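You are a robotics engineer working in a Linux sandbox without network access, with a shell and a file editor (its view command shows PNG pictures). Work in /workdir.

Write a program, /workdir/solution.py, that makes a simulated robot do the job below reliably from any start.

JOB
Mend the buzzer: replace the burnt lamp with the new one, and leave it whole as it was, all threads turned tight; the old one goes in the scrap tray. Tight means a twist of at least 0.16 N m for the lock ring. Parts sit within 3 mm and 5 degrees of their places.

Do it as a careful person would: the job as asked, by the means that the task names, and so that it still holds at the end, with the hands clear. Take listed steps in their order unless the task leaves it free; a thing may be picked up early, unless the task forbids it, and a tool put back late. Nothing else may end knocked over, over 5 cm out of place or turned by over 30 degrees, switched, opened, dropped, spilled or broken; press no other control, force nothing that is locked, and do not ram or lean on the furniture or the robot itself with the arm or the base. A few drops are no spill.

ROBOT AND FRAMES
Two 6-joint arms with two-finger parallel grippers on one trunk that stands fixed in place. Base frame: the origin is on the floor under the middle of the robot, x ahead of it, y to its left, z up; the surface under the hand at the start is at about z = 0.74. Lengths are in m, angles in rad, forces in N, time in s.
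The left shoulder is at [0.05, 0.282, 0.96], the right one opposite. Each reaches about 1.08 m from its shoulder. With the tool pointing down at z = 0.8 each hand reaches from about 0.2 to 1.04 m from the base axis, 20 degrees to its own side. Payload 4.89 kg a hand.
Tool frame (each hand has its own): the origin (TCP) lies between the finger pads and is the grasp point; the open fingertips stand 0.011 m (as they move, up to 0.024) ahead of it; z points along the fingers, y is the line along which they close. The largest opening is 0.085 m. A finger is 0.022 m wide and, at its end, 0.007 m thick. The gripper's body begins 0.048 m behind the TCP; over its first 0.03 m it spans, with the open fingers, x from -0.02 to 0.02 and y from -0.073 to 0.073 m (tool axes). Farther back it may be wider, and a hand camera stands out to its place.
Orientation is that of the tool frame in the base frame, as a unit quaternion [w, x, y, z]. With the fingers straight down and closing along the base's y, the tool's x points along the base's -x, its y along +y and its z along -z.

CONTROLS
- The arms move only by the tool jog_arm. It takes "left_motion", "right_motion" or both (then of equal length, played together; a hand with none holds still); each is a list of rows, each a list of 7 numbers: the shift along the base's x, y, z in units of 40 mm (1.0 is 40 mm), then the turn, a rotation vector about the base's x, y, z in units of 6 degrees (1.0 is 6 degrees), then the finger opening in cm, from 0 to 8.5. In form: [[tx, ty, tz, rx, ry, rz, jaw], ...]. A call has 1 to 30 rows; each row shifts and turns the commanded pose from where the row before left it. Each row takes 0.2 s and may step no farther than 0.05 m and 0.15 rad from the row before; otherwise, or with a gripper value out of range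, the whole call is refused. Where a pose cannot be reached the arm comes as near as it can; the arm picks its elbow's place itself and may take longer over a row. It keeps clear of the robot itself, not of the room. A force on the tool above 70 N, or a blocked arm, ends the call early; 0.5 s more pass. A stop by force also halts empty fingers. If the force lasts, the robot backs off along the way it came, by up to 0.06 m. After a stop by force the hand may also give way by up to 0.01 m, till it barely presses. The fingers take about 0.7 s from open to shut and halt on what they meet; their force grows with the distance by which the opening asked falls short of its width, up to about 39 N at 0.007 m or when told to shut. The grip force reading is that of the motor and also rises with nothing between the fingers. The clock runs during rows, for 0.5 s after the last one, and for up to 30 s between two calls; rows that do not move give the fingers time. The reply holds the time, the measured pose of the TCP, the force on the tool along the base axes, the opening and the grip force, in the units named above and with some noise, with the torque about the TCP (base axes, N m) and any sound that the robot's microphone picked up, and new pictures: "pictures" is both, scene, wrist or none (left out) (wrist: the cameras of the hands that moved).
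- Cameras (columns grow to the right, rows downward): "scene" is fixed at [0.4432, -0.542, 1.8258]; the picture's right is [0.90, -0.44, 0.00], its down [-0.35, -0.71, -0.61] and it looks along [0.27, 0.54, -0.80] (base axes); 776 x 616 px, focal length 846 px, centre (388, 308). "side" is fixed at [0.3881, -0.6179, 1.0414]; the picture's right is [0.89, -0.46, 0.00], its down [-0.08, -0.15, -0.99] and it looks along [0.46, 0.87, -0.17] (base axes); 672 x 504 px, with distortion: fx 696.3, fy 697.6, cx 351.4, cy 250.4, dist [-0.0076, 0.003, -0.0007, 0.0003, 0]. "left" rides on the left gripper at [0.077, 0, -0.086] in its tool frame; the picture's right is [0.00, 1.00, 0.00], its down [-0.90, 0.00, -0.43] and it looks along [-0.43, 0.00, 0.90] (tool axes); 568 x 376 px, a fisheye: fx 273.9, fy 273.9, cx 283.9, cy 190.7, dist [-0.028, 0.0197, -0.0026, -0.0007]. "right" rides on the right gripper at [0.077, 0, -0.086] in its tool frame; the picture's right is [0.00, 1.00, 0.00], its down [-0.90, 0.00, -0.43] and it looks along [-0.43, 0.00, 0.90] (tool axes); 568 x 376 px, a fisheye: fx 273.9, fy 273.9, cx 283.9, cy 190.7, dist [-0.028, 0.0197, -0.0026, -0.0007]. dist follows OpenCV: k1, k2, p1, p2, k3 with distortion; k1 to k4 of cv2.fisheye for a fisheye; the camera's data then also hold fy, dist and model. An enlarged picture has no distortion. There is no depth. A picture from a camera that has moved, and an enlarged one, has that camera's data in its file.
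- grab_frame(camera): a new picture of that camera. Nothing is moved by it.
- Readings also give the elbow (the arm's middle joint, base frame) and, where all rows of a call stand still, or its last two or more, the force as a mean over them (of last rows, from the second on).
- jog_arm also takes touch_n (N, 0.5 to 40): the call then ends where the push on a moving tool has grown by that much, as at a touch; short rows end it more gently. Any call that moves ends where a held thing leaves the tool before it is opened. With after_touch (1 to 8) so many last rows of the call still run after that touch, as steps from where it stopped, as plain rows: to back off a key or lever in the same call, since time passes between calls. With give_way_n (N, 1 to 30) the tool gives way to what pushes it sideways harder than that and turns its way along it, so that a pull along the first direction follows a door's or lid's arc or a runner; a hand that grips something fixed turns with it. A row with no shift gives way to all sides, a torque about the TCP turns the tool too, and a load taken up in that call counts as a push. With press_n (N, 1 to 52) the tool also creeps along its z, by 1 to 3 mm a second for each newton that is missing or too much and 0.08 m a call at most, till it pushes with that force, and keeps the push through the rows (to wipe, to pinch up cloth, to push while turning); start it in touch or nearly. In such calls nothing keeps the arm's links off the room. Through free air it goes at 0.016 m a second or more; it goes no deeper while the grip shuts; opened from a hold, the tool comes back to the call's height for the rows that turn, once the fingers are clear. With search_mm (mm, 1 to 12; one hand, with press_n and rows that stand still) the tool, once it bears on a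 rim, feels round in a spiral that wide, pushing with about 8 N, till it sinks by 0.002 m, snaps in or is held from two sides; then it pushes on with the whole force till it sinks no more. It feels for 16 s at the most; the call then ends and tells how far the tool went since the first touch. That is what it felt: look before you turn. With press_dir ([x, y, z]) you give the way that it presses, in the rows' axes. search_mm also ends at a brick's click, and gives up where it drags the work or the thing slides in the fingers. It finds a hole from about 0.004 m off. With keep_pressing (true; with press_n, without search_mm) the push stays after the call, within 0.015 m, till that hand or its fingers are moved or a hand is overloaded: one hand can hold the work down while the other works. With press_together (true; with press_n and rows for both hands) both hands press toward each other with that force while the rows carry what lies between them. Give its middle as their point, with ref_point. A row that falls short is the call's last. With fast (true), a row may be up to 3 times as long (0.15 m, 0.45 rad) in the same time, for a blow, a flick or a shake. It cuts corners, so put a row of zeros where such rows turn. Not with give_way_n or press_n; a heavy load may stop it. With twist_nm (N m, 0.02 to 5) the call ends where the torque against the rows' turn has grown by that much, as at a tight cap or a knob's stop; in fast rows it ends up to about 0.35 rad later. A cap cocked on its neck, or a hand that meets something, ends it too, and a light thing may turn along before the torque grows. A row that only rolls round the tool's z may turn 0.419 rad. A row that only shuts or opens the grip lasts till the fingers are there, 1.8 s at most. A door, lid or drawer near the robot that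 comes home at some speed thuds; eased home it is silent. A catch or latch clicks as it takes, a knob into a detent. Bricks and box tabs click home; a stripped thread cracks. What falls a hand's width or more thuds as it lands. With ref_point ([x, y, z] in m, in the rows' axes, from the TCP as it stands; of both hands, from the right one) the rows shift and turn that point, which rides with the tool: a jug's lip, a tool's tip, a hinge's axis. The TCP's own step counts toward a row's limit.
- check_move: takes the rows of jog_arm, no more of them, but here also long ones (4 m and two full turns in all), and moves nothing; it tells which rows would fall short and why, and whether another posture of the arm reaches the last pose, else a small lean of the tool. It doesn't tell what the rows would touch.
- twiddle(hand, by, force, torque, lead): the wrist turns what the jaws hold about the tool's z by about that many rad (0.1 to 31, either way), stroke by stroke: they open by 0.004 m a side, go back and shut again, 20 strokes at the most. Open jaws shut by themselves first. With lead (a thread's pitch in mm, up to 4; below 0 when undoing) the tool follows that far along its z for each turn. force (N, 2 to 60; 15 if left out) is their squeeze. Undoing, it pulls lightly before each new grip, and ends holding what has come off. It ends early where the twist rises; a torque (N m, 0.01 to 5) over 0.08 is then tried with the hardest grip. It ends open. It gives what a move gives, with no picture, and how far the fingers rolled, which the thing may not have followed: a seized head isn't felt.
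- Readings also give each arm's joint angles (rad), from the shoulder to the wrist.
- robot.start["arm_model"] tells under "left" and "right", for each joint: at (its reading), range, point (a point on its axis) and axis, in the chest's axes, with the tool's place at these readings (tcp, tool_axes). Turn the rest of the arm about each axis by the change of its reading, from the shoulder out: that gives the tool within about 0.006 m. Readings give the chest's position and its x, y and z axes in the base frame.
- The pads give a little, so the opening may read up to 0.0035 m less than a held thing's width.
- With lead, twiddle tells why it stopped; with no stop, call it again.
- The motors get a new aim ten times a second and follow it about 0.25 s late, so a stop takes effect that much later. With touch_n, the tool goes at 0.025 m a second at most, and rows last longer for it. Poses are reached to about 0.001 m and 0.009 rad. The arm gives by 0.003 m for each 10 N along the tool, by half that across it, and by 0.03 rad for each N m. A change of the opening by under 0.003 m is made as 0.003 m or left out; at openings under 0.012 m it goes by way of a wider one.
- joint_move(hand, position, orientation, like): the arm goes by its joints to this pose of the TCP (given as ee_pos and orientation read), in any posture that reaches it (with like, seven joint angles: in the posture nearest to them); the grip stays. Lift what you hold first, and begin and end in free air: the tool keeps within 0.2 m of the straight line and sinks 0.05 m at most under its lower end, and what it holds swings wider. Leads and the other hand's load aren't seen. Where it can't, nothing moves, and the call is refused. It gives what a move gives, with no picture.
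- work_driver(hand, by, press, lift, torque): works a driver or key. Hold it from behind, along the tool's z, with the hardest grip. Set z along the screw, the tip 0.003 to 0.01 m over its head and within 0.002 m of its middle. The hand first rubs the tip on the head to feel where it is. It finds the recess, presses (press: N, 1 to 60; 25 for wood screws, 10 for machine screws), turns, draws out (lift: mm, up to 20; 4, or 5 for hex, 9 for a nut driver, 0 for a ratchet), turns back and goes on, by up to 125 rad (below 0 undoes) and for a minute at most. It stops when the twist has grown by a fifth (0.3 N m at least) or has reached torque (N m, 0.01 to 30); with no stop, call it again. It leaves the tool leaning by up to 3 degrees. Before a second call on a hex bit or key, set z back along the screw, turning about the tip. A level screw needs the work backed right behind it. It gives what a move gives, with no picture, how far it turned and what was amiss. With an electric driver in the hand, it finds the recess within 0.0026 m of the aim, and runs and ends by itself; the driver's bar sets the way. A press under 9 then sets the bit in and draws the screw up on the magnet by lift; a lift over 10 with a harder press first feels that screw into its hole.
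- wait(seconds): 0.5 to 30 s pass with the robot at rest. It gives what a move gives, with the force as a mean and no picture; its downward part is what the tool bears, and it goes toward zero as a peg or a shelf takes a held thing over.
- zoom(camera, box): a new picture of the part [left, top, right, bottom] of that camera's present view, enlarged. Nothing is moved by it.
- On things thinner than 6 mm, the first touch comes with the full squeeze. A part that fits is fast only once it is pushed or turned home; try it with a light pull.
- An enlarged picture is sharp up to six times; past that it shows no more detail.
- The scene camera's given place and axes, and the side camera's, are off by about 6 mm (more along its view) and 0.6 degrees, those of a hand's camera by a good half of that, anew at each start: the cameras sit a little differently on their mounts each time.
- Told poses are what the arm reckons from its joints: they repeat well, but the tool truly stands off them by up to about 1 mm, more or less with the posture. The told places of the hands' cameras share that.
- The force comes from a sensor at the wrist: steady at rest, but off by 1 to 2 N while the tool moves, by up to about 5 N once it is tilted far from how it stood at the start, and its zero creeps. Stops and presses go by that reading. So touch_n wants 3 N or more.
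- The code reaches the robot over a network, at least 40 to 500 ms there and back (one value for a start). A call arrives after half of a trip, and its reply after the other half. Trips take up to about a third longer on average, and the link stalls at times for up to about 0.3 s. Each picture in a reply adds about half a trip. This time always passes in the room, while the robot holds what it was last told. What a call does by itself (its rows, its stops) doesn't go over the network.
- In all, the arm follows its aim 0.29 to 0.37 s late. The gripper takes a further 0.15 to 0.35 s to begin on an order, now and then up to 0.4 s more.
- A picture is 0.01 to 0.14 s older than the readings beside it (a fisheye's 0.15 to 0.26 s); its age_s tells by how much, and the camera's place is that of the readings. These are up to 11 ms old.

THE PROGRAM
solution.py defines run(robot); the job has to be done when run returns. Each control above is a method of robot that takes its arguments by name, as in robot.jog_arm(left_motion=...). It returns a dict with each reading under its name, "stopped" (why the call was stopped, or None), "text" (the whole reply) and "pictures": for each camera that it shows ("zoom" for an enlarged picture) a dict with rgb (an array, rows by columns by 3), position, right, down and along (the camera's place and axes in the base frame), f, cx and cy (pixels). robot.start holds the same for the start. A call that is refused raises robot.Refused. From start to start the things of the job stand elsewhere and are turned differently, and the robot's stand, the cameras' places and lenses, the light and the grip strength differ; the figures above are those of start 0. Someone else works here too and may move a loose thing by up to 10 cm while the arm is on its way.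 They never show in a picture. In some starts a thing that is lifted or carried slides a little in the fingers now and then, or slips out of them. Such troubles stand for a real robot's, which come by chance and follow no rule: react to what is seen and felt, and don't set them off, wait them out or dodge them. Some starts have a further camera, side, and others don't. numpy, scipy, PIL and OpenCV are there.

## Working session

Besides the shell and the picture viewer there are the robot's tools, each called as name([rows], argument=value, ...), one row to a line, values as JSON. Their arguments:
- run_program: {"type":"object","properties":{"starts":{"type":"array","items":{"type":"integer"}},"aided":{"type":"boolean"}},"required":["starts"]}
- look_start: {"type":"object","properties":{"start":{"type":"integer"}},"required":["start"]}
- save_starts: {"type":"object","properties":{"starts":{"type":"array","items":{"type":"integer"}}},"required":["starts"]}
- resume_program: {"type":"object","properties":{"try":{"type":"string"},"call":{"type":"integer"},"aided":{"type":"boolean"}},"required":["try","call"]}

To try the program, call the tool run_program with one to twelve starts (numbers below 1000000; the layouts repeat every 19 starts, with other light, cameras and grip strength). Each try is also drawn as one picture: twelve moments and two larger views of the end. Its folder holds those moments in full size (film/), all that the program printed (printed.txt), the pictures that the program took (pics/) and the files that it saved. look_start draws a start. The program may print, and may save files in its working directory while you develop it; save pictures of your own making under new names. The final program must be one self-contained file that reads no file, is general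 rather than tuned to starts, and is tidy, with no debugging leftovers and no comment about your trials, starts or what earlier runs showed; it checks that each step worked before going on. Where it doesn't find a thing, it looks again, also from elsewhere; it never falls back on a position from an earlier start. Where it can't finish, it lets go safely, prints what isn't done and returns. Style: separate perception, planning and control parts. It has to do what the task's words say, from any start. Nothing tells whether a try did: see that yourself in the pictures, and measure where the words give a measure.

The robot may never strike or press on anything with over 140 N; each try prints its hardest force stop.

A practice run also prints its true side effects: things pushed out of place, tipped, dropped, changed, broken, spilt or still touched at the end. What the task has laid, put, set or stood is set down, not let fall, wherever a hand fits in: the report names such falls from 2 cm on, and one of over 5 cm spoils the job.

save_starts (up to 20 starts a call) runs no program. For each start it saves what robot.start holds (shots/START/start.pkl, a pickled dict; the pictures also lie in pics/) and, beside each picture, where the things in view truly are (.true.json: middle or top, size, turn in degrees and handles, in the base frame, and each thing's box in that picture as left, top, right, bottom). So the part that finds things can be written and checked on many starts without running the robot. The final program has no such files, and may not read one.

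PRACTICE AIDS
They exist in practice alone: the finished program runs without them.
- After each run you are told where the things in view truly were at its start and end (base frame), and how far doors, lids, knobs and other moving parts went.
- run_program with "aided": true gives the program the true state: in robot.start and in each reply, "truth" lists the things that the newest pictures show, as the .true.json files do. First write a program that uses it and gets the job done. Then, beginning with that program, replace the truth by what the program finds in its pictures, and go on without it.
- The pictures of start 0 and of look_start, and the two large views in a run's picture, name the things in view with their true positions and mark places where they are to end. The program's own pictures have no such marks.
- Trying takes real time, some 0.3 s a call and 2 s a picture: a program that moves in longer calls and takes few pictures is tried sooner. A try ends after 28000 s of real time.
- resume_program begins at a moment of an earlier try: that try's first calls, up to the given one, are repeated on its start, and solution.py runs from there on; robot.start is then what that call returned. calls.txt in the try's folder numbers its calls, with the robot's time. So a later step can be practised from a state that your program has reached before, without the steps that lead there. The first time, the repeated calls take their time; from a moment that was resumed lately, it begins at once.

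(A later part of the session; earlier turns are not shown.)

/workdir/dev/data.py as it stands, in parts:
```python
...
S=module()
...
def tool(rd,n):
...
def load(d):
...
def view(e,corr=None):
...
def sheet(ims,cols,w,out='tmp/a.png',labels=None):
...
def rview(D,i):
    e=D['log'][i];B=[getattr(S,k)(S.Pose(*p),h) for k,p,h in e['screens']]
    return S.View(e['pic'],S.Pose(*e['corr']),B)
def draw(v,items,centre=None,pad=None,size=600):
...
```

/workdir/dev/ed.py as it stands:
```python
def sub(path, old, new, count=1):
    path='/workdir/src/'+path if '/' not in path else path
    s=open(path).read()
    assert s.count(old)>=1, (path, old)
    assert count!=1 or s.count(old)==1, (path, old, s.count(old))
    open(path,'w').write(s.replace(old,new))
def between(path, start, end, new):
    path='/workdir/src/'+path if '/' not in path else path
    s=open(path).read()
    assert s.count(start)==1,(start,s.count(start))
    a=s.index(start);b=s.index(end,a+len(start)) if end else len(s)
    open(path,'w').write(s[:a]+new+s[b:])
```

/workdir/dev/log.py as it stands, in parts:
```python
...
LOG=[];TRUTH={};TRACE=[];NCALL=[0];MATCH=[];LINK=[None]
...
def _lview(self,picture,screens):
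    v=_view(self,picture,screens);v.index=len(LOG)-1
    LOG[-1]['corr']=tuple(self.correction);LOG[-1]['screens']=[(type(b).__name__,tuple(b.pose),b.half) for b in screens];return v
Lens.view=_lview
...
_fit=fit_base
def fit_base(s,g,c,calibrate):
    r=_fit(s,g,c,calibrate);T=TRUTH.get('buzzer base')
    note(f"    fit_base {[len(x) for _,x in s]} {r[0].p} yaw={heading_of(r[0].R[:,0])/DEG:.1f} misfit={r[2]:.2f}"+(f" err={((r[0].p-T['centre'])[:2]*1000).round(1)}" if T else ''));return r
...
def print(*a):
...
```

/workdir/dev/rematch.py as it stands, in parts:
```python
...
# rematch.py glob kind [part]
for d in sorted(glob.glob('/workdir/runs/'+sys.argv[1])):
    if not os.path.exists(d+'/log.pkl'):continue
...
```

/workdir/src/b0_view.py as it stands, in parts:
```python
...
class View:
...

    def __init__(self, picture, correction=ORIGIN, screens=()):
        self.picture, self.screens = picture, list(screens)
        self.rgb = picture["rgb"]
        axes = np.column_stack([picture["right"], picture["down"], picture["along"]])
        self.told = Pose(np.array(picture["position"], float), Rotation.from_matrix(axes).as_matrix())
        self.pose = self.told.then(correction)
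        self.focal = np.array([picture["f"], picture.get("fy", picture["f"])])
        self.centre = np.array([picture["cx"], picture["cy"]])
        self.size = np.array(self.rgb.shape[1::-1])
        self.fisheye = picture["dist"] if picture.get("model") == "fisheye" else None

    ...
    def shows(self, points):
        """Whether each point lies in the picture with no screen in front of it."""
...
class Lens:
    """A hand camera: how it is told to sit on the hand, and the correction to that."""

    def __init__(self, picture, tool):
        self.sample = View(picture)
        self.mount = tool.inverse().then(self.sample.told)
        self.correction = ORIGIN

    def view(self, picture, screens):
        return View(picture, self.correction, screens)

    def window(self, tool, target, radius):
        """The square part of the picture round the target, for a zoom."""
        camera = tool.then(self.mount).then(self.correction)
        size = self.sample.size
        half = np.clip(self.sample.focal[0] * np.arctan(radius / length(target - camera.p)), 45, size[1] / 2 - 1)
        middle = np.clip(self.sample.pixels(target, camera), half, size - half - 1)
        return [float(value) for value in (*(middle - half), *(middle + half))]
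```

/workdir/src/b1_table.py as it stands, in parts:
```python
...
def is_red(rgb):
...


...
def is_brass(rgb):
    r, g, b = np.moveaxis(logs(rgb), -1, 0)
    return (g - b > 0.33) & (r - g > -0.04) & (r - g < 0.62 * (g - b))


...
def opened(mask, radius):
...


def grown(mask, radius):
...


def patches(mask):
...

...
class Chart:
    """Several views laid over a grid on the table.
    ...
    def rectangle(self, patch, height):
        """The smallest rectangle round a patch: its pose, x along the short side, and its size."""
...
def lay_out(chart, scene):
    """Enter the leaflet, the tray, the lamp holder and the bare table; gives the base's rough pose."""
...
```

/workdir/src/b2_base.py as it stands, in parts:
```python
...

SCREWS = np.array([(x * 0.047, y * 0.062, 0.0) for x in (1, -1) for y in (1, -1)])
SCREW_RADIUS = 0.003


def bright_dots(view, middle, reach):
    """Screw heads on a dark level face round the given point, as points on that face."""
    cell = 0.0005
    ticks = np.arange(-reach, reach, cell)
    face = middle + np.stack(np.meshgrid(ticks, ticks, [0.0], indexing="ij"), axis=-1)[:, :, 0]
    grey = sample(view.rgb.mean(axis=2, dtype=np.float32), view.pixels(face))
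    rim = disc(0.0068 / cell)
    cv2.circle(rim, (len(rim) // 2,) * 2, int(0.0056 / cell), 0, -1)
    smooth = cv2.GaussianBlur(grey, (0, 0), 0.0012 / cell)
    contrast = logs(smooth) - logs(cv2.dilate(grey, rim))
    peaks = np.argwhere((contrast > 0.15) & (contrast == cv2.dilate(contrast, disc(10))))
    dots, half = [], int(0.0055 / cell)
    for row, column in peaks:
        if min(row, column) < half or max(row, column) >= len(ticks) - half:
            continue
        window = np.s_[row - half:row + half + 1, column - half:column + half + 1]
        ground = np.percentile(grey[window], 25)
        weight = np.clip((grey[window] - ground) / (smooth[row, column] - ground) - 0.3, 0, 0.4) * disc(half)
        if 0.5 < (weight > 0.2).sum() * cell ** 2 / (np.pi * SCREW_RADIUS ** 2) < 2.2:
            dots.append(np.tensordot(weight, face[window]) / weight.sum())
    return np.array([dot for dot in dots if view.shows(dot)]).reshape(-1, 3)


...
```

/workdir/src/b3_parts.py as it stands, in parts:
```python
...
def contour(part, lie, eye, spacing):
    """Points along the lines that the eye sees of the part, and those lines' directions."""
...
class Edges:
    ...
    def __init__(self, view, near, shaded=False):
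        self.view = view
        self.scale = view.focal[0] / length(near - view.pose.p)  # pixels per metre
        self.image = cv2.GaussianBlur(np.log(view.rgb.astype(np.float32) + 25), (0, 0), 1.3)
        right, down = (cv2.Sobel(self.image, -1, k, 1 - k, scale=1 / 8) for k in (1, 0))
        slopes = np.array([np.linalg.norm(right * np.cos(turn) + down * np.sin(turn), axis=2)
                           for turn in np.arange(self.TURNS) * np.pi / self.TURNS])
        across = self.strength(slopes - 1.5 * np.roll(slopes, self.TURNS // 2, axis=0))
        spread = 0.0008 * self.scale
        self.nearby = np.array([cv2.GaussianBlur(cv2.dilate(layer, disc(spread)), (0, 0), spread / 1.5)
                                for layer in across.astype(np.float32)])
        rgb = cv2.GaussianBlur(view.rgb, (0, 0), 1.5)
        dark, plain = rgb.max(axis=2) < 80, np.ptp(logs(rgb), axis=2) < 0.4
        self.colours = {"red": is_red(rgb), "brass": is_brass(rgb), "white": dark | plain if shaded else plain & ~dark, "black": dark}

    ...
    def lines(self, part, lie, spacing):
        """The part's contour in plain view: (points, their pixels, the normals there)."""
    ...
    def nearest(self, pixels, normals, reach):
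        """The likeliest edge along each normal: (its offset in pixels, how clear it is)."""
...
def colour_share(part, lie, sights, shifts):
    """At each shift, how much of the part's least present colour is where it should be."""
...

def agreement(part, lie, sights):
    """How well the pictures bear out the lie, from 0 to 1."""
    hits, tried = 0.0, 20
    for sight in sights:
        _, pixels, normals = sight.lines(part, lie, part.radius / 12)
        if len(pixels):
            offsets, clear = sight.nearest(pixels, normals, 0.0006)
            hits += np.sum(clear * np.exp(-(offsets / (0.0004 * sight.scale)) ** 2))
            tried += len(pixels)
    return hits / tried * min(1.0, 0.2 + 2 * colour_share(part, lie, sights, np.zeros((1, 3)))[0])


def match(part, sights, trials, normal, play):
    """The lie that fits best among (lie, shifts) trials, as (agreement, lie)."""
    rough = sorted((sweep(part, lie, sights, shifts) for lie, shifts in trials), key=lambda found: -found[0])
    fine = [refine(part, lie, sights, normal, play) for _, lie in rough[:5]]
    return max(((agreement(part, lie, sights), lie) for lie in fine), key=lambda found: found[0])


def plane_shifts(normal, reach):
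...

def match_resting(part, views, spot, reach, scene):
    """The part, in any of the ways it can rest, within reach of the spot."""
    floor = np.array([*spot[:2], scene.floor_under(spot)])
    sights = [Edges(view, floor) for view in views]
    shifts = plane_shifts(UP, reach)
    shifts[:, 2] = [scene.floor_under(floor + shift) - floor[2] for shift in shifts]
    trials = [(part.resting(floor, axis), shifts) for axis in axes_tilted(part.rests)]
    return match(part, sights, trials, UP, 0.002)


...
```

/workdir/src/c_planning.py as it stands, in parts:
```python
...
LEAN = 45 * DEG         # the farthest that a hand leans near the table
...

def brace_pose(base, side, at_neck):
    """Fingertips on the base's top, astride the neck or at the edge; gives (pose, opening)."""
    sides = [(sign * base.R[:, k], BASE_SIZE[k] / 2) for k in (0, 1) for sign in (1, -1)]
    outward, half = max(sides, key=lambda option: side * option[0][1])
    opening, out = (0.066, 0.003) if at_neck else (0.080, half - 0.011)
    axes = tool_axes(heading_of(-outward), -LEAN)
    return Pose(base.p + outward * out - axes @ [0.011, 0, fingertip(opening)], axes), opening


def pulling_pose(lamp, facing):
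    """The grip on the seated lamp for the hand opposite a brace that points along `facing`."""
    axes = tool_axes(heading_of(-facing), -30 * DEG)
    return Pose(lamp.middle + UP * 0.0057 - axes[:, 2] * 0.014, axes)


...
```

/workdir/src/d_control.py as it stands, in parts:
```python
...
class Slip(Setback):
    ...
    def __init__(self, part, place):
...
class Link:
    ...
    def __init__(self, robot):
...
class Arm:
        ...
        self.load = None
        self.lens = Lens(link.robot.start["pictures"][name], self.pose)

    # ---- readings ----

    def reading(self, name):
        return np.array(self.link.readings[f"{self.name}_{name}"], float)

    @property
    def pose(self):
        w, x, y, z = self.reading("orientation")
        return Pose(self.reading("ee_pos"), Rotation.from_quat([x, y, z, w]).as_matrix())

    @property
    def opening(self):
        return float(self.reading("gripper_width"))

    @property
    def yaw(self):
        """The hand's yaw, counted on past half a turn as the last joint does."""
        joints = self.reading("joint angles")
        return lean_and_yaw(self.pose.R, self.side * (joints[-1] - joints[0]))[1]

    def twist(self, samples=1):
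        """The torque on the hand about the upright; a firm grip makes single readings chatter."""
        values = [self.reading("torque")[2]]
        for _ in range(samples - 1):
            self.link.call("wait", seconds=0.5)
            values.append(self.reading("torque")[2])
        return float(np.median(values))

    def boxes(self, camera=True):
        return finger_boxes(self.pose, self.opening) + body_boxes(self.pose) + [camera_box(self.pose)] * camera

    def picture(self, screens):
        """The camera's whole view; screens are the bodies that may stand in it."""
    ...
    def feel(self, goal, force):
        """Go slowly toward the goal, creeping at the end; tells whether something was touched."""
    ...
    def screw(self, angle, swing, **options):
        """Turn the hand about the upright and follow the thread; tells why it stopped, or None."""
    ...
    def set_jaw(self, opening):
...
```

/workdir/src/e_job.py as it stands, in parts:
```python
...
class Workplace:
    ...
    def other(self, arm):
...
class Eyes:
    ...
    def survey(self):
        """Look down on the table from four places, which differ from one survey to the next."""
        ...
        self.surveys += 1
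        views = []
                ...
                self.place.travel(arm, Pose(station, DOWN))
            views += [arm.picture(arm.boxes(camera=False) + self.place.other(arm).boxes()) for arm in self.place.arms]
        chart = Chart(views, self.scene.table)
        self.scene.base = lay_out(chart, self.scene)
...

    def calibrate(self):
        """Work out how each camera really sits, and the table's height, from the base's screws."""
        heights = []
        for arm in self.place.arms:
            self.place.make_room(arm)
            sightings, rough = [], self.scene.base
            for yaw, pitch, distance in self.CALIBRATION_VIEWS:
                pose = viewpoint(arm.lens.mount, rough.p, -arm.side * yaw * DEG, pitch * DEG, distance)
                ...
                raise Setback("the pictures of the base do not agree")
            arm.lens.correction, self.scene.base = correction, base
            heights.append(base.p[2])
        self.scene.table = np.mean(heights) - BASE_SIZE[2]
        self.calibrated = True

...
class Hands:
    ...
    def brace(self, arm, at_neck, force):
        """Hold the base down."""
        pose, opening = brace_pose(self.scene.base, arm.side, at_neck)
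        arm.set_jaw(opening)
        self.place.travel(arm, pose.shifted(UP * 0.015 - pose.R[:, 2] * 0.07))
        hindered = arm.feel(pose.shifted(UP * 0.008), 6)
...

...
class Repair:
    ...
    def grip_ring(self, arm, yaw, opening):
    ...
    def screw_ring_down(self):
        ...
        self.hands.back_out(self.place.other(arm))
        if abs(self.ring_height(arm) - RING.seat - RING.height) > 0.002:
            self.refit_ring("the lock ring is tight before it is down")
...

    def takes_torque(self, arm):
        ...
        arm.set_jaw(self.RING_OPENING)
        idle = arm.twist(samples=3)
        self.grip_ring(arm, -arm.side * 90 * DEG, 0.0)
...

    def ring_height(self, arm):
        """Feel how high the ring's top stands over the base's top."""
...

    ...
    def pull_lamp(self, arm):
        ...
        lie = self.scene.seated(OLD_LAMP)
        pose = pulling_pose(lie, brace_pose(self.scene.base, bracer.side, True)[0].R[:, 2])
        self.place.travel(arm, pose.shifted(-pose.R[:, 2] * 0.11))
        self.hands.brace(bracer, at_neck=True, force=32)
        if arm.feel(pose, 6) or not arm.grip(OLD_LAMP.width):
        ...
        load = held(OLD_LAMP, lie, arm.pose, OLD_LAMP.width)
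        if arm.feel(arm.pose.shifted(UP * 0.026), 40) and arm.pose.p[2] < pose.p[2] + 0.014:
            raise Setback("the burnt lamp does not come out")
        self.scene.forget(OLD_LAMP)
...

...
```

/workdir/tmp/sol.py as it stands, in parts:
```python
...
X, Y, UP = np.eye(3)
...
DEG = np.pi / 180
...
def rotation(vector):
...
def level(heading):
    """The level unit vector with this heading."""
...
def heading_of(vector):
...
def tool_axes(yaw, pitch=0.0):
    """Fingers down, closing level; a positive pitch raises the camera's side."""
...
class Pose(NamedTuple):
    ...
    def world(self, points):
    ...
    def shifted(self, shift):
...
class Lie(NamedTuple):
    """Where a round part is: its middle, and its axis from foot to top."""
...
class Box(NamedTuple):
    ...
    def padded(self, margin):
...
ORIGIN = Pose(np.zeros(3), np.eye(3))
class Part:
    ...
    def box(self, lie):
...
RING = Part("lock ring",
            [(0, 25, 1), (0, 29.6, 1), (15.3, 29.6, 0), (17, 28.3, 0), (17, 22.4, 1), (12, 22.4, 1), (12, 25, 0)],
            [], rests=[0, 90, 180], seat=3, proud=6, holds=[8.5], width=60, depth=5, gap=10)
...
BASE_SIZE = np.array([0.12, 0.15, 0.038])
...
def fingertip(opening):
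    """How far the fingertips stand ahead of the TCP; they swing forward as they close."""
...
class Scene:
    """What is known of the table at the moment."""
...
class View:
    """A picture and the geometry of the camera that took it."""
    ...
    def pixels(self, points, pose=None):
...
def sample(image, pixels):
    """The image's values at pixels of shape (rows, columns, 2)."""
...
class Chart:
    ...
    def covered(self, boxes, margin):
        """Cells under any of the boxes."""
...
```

```bash
cd /workdir; cat > dev/t_wb2.py <<'EOF'
import sys;sys.path.insert(0,'/workdir/dev')
from data import *
R=[]
for d in sorted(glob.glob('/workdir/shots/*')):
    st=pickle.load(open(d+'/start.pkl','rb'))
    for cam in('left','right'):
        p=st['pictures'][cam];v=S.View(p);T=tool(st,cam)
        pts=T.world([(0.011,s*y,z) for s in(1,-1) for y in(0.0445,0.046,0.0475) for z in np.arange(-0.02,0.006,0.002)])
        f=np.median(S.sample(v.rgb,v.pixels(pts)[None])[0],axis=0)
        g=v.rgb.mean(axis=2).astype(np.float32);mid=v.rgb[60:200,200:370].reshape(-1,3);t=np.median(mid,axis=0)
        noise=np.median(np.abs((g-cv2.GaussianBlur(g,(0,0),1.5))[60:200,200:370]))
        gx=np.abs(np.diff(g,axis=1))[200:330,100:470];sharp=np.percentile(gx,99.5)/t[1]
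        R.append((d.split('/')[-1]+cam[0],np.log(f[0]/f[1]),np.log(f[2]/f[1]),f[1],t[1],np.log(t[0]/t[1]),np.log(t[2]/t[1]),noise,sharp,v.rgb))
A=np.array([r[1:9] for r in R],float)
for k,n in enumerate('fing_r fing_b fing_g table_g table_r table_b noise sharp'.split()):
    o=np.argsort(A[:,k]);print(n.ljust(8),'median %.2f'%np.median(A[:,k]),'low',[(R[i][0],round(float(A[i,k]),2)) for i in o[:4]],'high',[(R[i][0],round(float(A[i,k]),2)) for i in o[-5:]])
z=np.abs(A-np.median(A,0))/(1.5*np.median(np.abs(A-np.median(A,0)),0));o=np.argsort(-z[:,[0,1,3,4,5,6,7]].max(1))[:20]
sheet([R[i][9] for i in o],5,340,labels=[R[i][0] for i in o],out='/workdir/tmp/a.png');print(len(R))
EOF
python3 dev/t_wb2.py
```

```text
fing_r   median -0.00 low [('1023l', -0.14), ('1039r', -0.12), ('1043l', -0.12), ('1010l', -0.11)] high [('1047l', 0.09), ('1002l', 0.13), ('15r', 0.21), ('2l', 0.32), ('1003r', 0.61)]
fing_b   median -0.04 low [('2l', -0.22), ('16l', -0.2), ('1001l', -0.18), ('1043r', -0.17)] high [('1014r', 0.02), ('1005r', 0.02), ('4l', 0.02), ('12r', 0.02), ('1046r', 0.04)]
fing_g   median 86.75 low [('1043r', 32.0), ('1020r', 34.0), ('8r', 35.0), ('1014l', 39.0)] high [('15l', 109.0), ('1027l', 109.0), ('1016r', 110.0), ('1014r', 112.0), ('1023l', 155.0)]
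table_g  median 186.50 low [('1043r', 134.0), ('8r', 140.0), ('1020r', 143.0), ('1023r', 145.0)] high [('1027l', 215.0), ('14l', 220.0), ('1009l', 221.0), ('1004l', 226.0), ('4l', 255.0)]
table_r  median -0.11 low [('1014r', -0.19), ('1043l', -0.19), ('1038l', -0.19), ('12r', -0.18)] high [('5l', -0.07), ('1048l', -0.06), ('1029l', -0.05), ('1047l', -0.05), ('2l', 0.17)]
table_b  median -0.12 low [('2l', -0.29), ('1043r', -0.18), ('16l', -0.18), ('1001l', -0.16)] high [('1046r', -0.06), ('1014r', -0.06), ('1038l', -0.06), ('1054r', -0.05), ('4l', -0.04)]
noise    median 0.75 low [('4l', 0.34), ('1053l', 0.35), ('1013r', 0.36), ('1011r', 0.36)] high [('1048r', 1.31), ('1012l', 1.36), ('1036r', 1.37), ('1044r', 1.38), ('1040l', 1.4)]
sharp    median 0.31 low [('1049l', 0.2), ('1000l', 0.2), ('1051l', 0.21), ('1026r', 0.22)] high [('1051r', 0.47), ('1030r', 0.49), ('1058l', 0.5), ('1020r', 0.52), ('1r', 0.53)]
158
```

View /workdir/tmp/a.png

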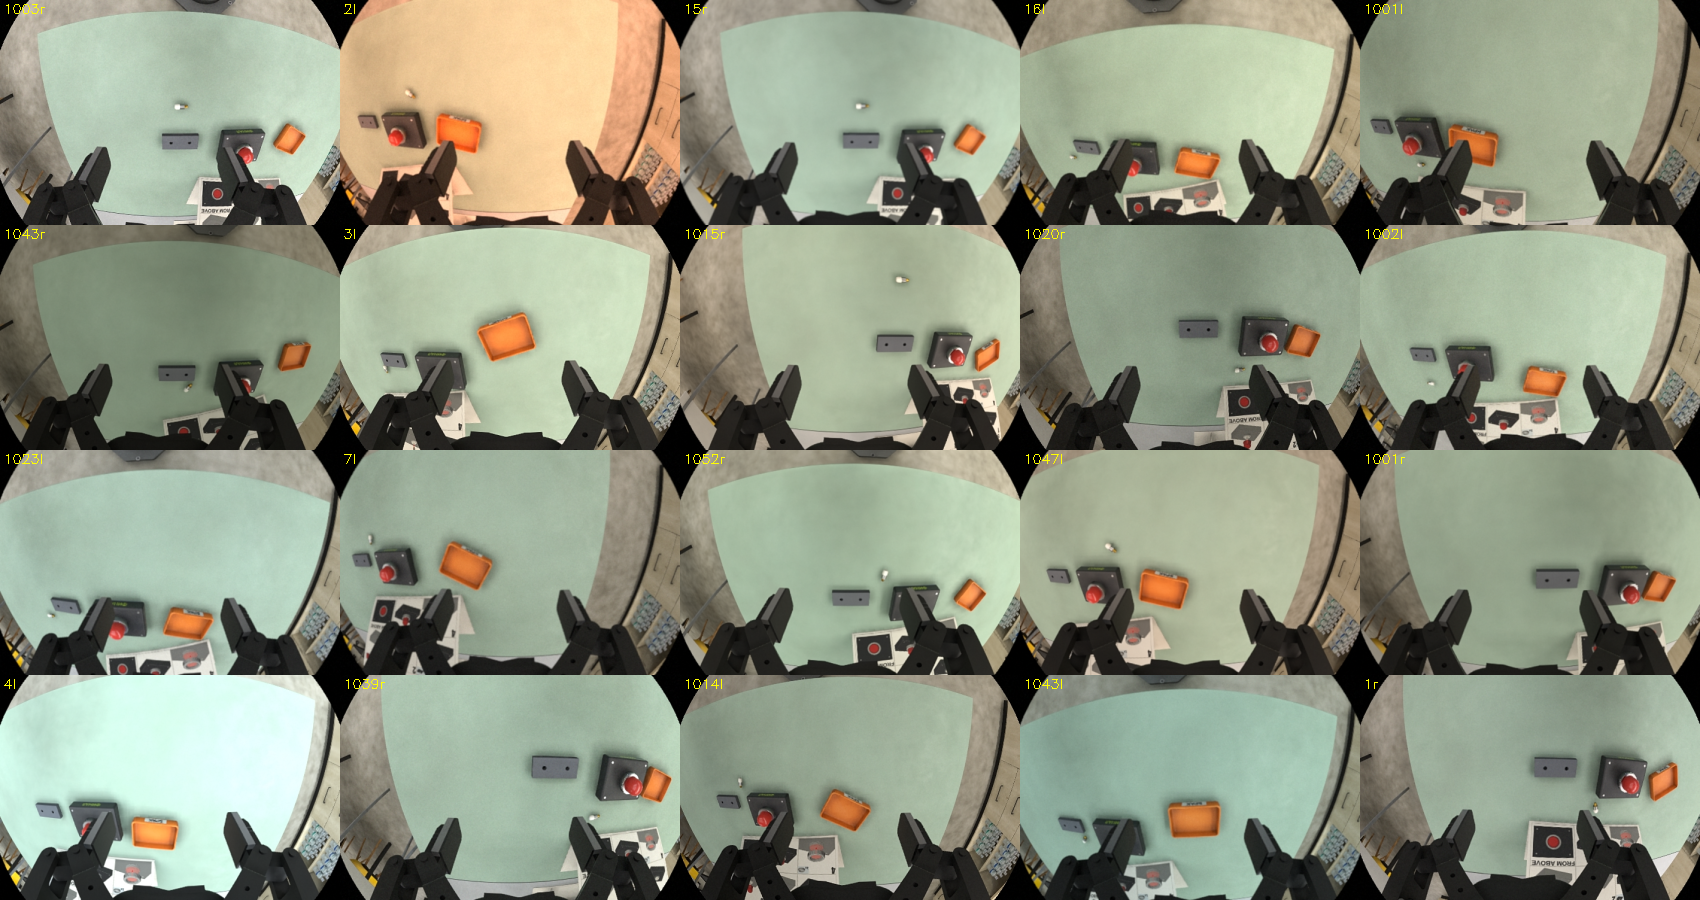

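```bash
cd /workdir && python3 - <<'EOF'
import sys;sys.path.insert(0,'/workdir/dev')
from ed import *
# white balance
sub('b0_view.py','''    def __init__(self, picture, correction=ORIGIN, screens=()):
        self.picture, self.screens = picture, list(screens)
        self.rgb = picture["rgb"]
''','''    def __init__(self, picture, correction=ORIGIN, screens=(), gains=1.0):
        self.screens = list(screens)
        self.rgb = np.clip(picture["rgb"] * gains + 0.5, 0, 255).astype(np.uint8)
''')
sub('b0_view.py','''how it is told to sit on the hand, and the correction to that."""''','''how it is told to sit on the hand, and the corrections to that and to its colours."""''')
sub('b0_view.py','''        self.correction = ORIGIN

''','''        self.correction, self.gains = ORIGIN, np.ones(3)

''')
sub('b0_view.py','View(picture, self.correction, screens)','View(picture, self.correction, screens, self.gains)')
sub('b1_table.py','(r - g < 0.62 * (g - b))','(r - g < 1.2 * (g - b))')
sub('b2_base.py','''SCREW_RADIUS = 0.003
''','''SCREW_RADIUS = 0.003
BASE_GREY = np.array([71, 70, 70])
''')
sub('b2_base.py','''    return np.array([dot for dot in dots if view.shows(dot)]).reshape(-1, 3)
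''','''    margin = 2 * SCREW_RADIUS * np.array([X, Y, -X, -Y])
    return np.array([dot for dot in dots if view.shows(dot + margin).all()]).reshape(-1, 3)
''')
sub('b2_base.py','''def fit_base(''','''def colour_gains(views, base):
    """The factors that give the base's top its true grey in these views."""
    points = base.world([(x, y, 0) for x in np.linspace(-0.04, 0.04, 5) for y in (-0.05, 0.05)])
    colours = [sample(view.rgb, view.pixels(points)[None])[0, view.shows(points)] for view in views]
    return BASE_GREY / np.median(np.vstack(colours), axis=0)


def fit_base(''')
sub('e_job.py','''            arm.lens.correction, self.scene.base = correction, base
''','''            arm.lens.correction, self.scene.base = correction, base
            arm.lens.gains = arm.lens.gains * colour_gains([view for view, _ in sightings], base)
''')
sub('e_job.py','"""Work out how each camera really sits, and the table\'s height, from the base\'s screws."""','"""Work out how each camera sits and tints, and the table\'s height, from the base and its screws."""')
# hidden contour counts against a match
between('b3_parts.py','def agreement(','def match(part','''def agreement(part, lie, sights):
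    """How well the pictures bear out the lie, from 0 to 1. A lie that is mostly hidden scores low."""
    hits, tried, spacing = 0.0, 20, part.radius / 12
    for sight in sights:
        _, pixels, normals = sight.lines(part, lie, spacing)
        if len(pixels):
            offsets, clear = sight.nearest(pixels, normals, 0.0006)
            hits += np.sum(clear * np.exp(-(offsets / (0.0004 * sight.scale)) ** 2))
        tried += max(len(pixels), 0.5 * len(contour(part, lie, sight.view.pose.p, spacing)[0]))
    return hits / tried * min(1.0, 0.2 + 2 * colour_share(part, lie, sights, np.zeros((1, 3)))[0])


''')
sub('b3_parts.py','''        self.colours = {"red": is_red(rgb), "brass": is_brass(rgb), "white": dark | plain if shaded else plain & ~dark, "black": dark}''','''        white = (plain | dark) if shaded else (plain & ~dark)
        self.colours = {"red": is_red(rgb), "brass": is_brass(rgb), "white": white, "black": dark}''')
# brace with shut fingers
between('c_planning.py','def brace_pose(','def pulling_pose','''def brace_pose(base, side, at_neck):
    """Shut fingertips on the base's top, on the arm's own side: by the neck, or in the nearer corner."""
    sides = [(sign * base.R[:, k], k) for k in (0, 1) for sign in (1, -1)]
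    outward, k = max(sides, key=lambda option: side * option[0][1])
    corner = outward * (BASE_SIZE[k] / 2 - 0.011) + np.cross(UP, outward) * side * (BASE_SIZE[1 - k] / 2 - 0.017)
    axes = tool_axes(heading_of(-outward), -LEAN)
    return Pose(base.p + (outward * 0.041 if at_neck else corner) - axes @ [0.011, 0, fingertip(0.0)], axes)


''')
sub('e_job.py','''        pose, opening = brace_pose(self.scene.base, arm.side, at_neck)
        arm.set_jaw(opening)
''','''        pose = brace_pose(self.scene.base, arm.side, at_neck)
        arm.set_jaw(0.0)
''')
sub('e_job.py','bracer.side, True)[0].R[:, 2])','bracer.side, True).R[:, 2])')
sub('e_job.py','at_neck=True, force=32)','at_neck=True, force=45)')
sub('e_job.py','''        if arm.feel(arm.pose.shifted(UP * 0.026), 40) and arm.pose.p[2] < pose.p[2] + 0.014:
            raise''','''        idle = arm.push
        arm.feel(arm.pose.shifted(UP * 0.026), 40)
        if arm.pose.p[2] < pose.p[2] + 0.014 or arm.push < idle - 8:
            arm.feel(pose, 40)
            raise''')
between('d_control.py','    def twist(self','    def boxes(','''    @property
    def push(self):
        """The upward force on the hand."""
        return float(self.reading("force")[2])

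    @property
    def twist(self):
        """The torque on the hand about the upright."""
        return float(self.reading("torque")[2])

''')
between('e_job.py','''        idle = arm.twist(samples=3)''','''    def ring_height''','''        idle, twists = arm.twist, []
        self.grip_ring(arm, -arm.side * 90 * DEG, 0.0)
        for _ in range(30):
            arm.screw(-1.2 * DEG, 0.6 * DEG)
            twists.append(arm.twist - idle)
            if sum(twists[-3:]) / 3 > self.TIGHT:   # a firm grip makes single readings chatter
                return True
        return False

''')
sub('e_job.py','if abs(self.ring_height(arm) - RING.seat - RING.height) > 0.002:','if self.ring_height(arm) > RING.seat + RING.height + 0.002:')
# dev tools
sub('/workdir/dev/log.py',"LOG[-1]['corr']=tuple(self.correction);","LOG[-1]['corr']=tuple(self.correction);LOG[-1]['gains']=self.gains;")
sub('/workdir/dev/data.py',"S.Pose(*e['corr']),B)","S.Pose(*e['corr']),B,e.get('gains',1.0))")
EOF
cat dev/rematch.py; cat > dev/t_survey.py <<'EOF'
import sys;sys.path.insert(0,'/workdir/dev')
from data import *
D=load('/workdir/runs/'+sys.argv[1]);i=int(sys.argv[2]);vs=[rview(D,k) for k in range(i,i+4)]
c=S.Chart(vs,0.74);sc=S.Scene();print(S.lay_out(c,sc))
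dark=c.dark(0.038)
for p in S.patches(S.opened(S.ndimage.binary_fill_holes(dark),4)):
    pose,m=c.rectangle(p,0.038);ar=S.grown(p,10)&~S.grown(p,5);print(pose.p,m,c.bare[ar].mean())
ims=[np.where(s[...,None],c.colours(v,0.038),0) for v,s in zip(vs,c.shown)]+[dark*255,c.bare*255]
sheet([im[::-1,::-1] for im in ims],3,500,out='/workdir/tmp/a.png')
EOF
python3 dev/t_survey.py 023_start6 0
```

```text
import sys;sys.path.insert(0,'/workdir/dev')
from data import *
np.set_printoptions(precision=1)
# rematch.py glob kind [part]
for d in sorted(glob.glob('/workdir/runs/'+sys.argv[1])):
    if not os.path.exists(d+'/log.pkl'):continue
    D=load(d)
    for m in D['match']:
        if m['kind']!=sys.argv[2] or (len(sys.argv)>3 and sys.argv[3] not in m['part']):continue
        vs=[rview(D,i) for i in m['pics']];e=D['log'][m['pics'][0]];p=PART[m['part']];b=S.Lie(*m['arg'])
        if m['kind']=='match_held':q,lie=S.match_held(p,vs,b,tool(e['readings'],e['cam']))
        else:q,lie=S.match_near(p,vs,b,0.01)
        T=m['truth']
        print(d[-14:],m['pics'],m['part'],f"old {m['q']:.2f} new {q:.2f} vsbel",(lie.middle-b.middle)*1000,f'{np.degrees(S.angle_between(lie.axis,b.axis)):.1f}',*(('err',(lie.middle-T['centre'])*1000,f"tilt {np.degrees(lie.tilt):.0f}/{T['tilt']}") if T else ()))
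None
[ 0.7812 -0.0887  0.778 ] [0.0575 0.0975] 0.5073710073710074
[ 0.7824 -0.0133  0.778 ] [0.0579 0.1146] 0.5705812574139977
[ 0.755  -0.2363  0.778 ] [0.02   0.0675] 0.5907473309608541
[ 1.0163 -0.0075  0.778 ] [0.085  0.0875] 0.38461538461538464
[ 1.0419 -0.286   0.778 ] [0.0943 0.1623] 0.4491150442477876
[1.0084 0.5989 0.778 ] [0.0245 0.03  ] 0.9450171821305842
[ 1.0388 -0.1425  0.778 ] [0.0691 0.1073] 0.16829268292682928
[1.09   0.0162 0.778 ] [0.0325 0.04  ] 0.0
[ 1.0938 -0.2362  0.778 ] [0.0225 0.0475] 0.0
[ 1.1137 -0.405   0.778 ] [0.0125 0.04  ] 0.680672268907563
```

View /workdir/tmp/a.png

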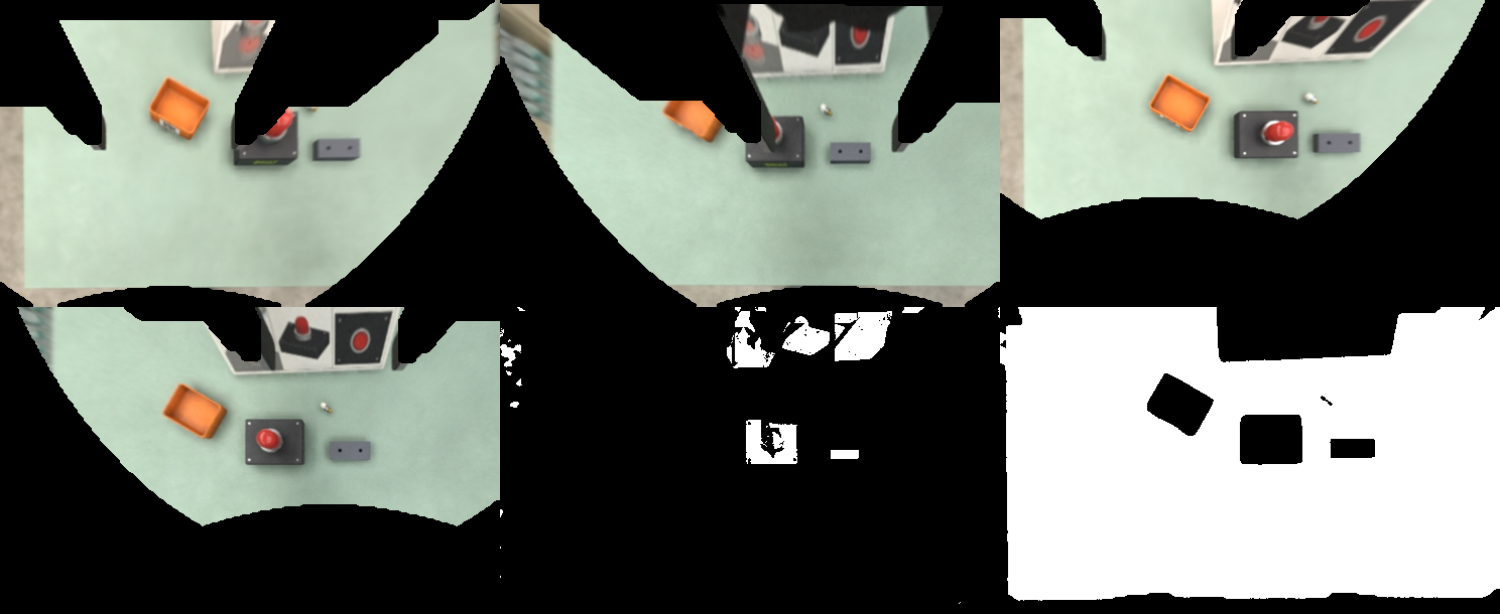

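```bash
cd /workdir && python3 - <<'EOF'
import sys;sys.path.insert(0,'/workdir/dev')
from ed import *
sub('e_job.py','''            views += [arm.picture(arm.boxes(camera=False) + self.place.other(arm).boxes()) for arm in self.place.arms]
''','''            for arm in self.place.arms:
                hands = arm.boxes(camera=False) + self.place.other(arm).boxes()
                views.append(arm.picture([box.padded(0.004) for box in hands]))
''')
EOF
cat > dev/t_survey2.py <<'EOF'
import sys;sys.path.insert(0,'/workdir/dev')
from data import *
# all first surveys of the runs matching the glob
for d in sorted(glob.glob('/workdir/runs/'+sys.argv[1])):
    D=load(d);vs=[rview(D,k) for k in range(4)]
    if len(sys.argv)>2:
        for v in vs:v.screens=[b.padded(0.004) for b in v.screens]
    c=S.Chart(vs,0.74);sc=S.Scene();b=S.lay_out(c,sc);T={}
    for e in D['log'][:20]:T={**e['T'],**T}
    er=lambda p,n:None if p is None else ((p.p-T[n]['centre'])[:2]*1000).round().tolist()
    print(d[-11:],'base',er(b,'red dome'),'tray',er(sc.tray,'scrap tray'),'others',len(sc.others),er(sc.others[-1].pose,'lamp holder'))
EOF
python3 dev/t_survey2.py '023*' pad; python3 dev/rematch.py '023_start[12]' match_near | cut -c1-130;  python3 dev/rematch.py '023*' match_held | awk '{print $1,$3,$4,$6,$8}' | sort -k5 | head -8
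```

```text
/023_start1 base [3.0, -3.0] tray [-1.0, -8.0] others 2 [1.0, 0.0]
023_start10 base [0.0, -6.0] tray [-0.0, -7.0] others 2 [-2.0, -5.0]
023_start11 base [-0.0, 0.0] tray [0.0, -6.0] others 2 [-0.0, 1.0]
023_start13 base [-1.0, 4.0] tray [-2.0, 1.0] others 2 [-3.0, 4.0]
023_start14 base [3.0, -6.0] tray [3.0, -9.0] others 2 [2.0, -1.0]
023_start18 base [3.0, -3.0] tray [3.0, -3.0] others 2 [1.0, -2.0]
/023_start2 base [1.0, 4.0] tray [-2.0, 3.0] others 1 [1.0, 4.0]
/023_start3 base [0.0, -4.0] tray [-4.0, -7.0] others 2 [-0.0, 0.0]
/023_start5 base [1.0, 1.0] tray [-2.0, -4.0] others 2 [-1.0, 4.0]
/023_start6 base [1.0, -5.0] tray [-2.0, -11.0] others 2 [-1.0, -1.0]
/023_start7 base [-0.0, 0.0] tray [1.0, -6.0] others 2 [-1.0, 1.0]
/023_start8 base [-5.0, -1.0] tray [-6.0, -2.0] others 2 [144.0, -452.0]
uns/023_start1 [24] lock ring old 0.46 new 0.46 vsbel [-1.   0.2 -0.1] 0.2 err [-1.1  1.1  1.5] tilt 0/0
uns/023_start1 [26] red dome old 0.58 new 0.58 vsbel [ 0.3  0.2 -0. ] 0.2 err [-0.4  1.   1. ] tilt 0/0
uns/023_start1 [28] burnt lamp old 0.47 new 0.47 vsbel [-0.1 -0.  -0. ] 0.1 err [-0.   0.6  1.2] tilt 0/0
uns/023_start1 [35] burnt lamp old 0.48 new 0.48 vsbel [-0.1 -0.1 -0. ] 0.1 err [0.  0.8 1.2] tilt 0/0
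uns/023_start1 [37] burnt lamp old 0.67 new 0.67 vsbel [ 1.4  1.  -0. ] 0.4 err [0.1 0.6 0.5] tilt 90/90
uns/023_start1 [38] new lamp old 0.79 new 0.79 vsbel [-0.1 -0.2  0. ] 0.1 err [-0.8  1.   1.4] tilt 90/90
uns/023_start1 [39] new lamp old 0.77 new 0.77 vsbel [0.5 2.  0. ] 0.2 err [-0.6  1.3  1.5] tilt 90/90
uns/023_start1 [40] new lamp old 0.73 new 0.73 vsbel [ 0.9 -0.3  0. ] 0.1 err [0.2 1.1 1.5] tilt 90/90
uns/023_start1 [43] new lamp old 0.58 new 0.58 vsbel [ 0.3  0.4 -0. ] 0.0 err [-0.2  0.6  0.2] tilt 0/0
uns/023_start1 [44] red dome old 0.60 new 0.60 vsbel [ 0.1 -0.1 -0. ] 0.2 err [-0.3  1.   0.9] tilt 0/0
uns/023_start1 [47] red dome old 0.68 new 0.68 vsbel [ 0.4  0.  -0. ] 0.1 err [-1.1  1.2  1. ] tilt 0/0
uns/023_start1 [48] lock ring old 0.49 new 0.49 vsbel [ 0.2  0.2 -0.1] 0.2 err [-0.9  1.3  1.4] tilt 0/0
uns/023_start1 [77] red dome old 0.71 new 0.57 vsbel [ 0.3 -0.3 -0. ] 0.0 err [-0.5  1.   1. ] tilt 0/0
uns/023_start1 [80] burnt lamp old 0.75 new 0.75 vsbel [-0.5 -0.7 -0. ] 0.2 err [-0.4 -0.1  0.5] tilt 90/90
uns/023_start2 [24] lock ring old 0.33 new 0.33 vsbel [-0.8 -0.3 -0. ] 0.2 err [-0.7 -0.7  1. ] tilt 0/0
uns/023_start2 [26] red dome old 0.47 new 0.47 vsbel [ 0.2  0.3 -0. ] 0.1 err [0.2 0.2 0.5] tilt 0/0
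uns/023_start2 [28] burnt lamp old 0.56 new 0.56 vsbel [ 0.1 -0.1 -0. ] 0.1 err [1.  0.2 0.6] tilt 0/0
uns/023_start2 [30] burnt lamp old 0.18 new 0.18 vsbel [-3.4 -1.1 -0. ] 3.8 err [-0.1 -0.6  0. ] tilt 90/90
uns/023_start8 red dome 0.62 0.62
ns/023_start18 red dome 0.63 0.63
uns/023_start8 lock ring 0.63 0.63
ns/023_start13 red dome 0.65 0.65
uns/023_start1 lock ring 0.65 0.65
uns/023_start6 red dome 0.65 0.65
uns/023_start7 red dome 0.65 0.65
ns/023_start11 red dome 0.66 0.66
```

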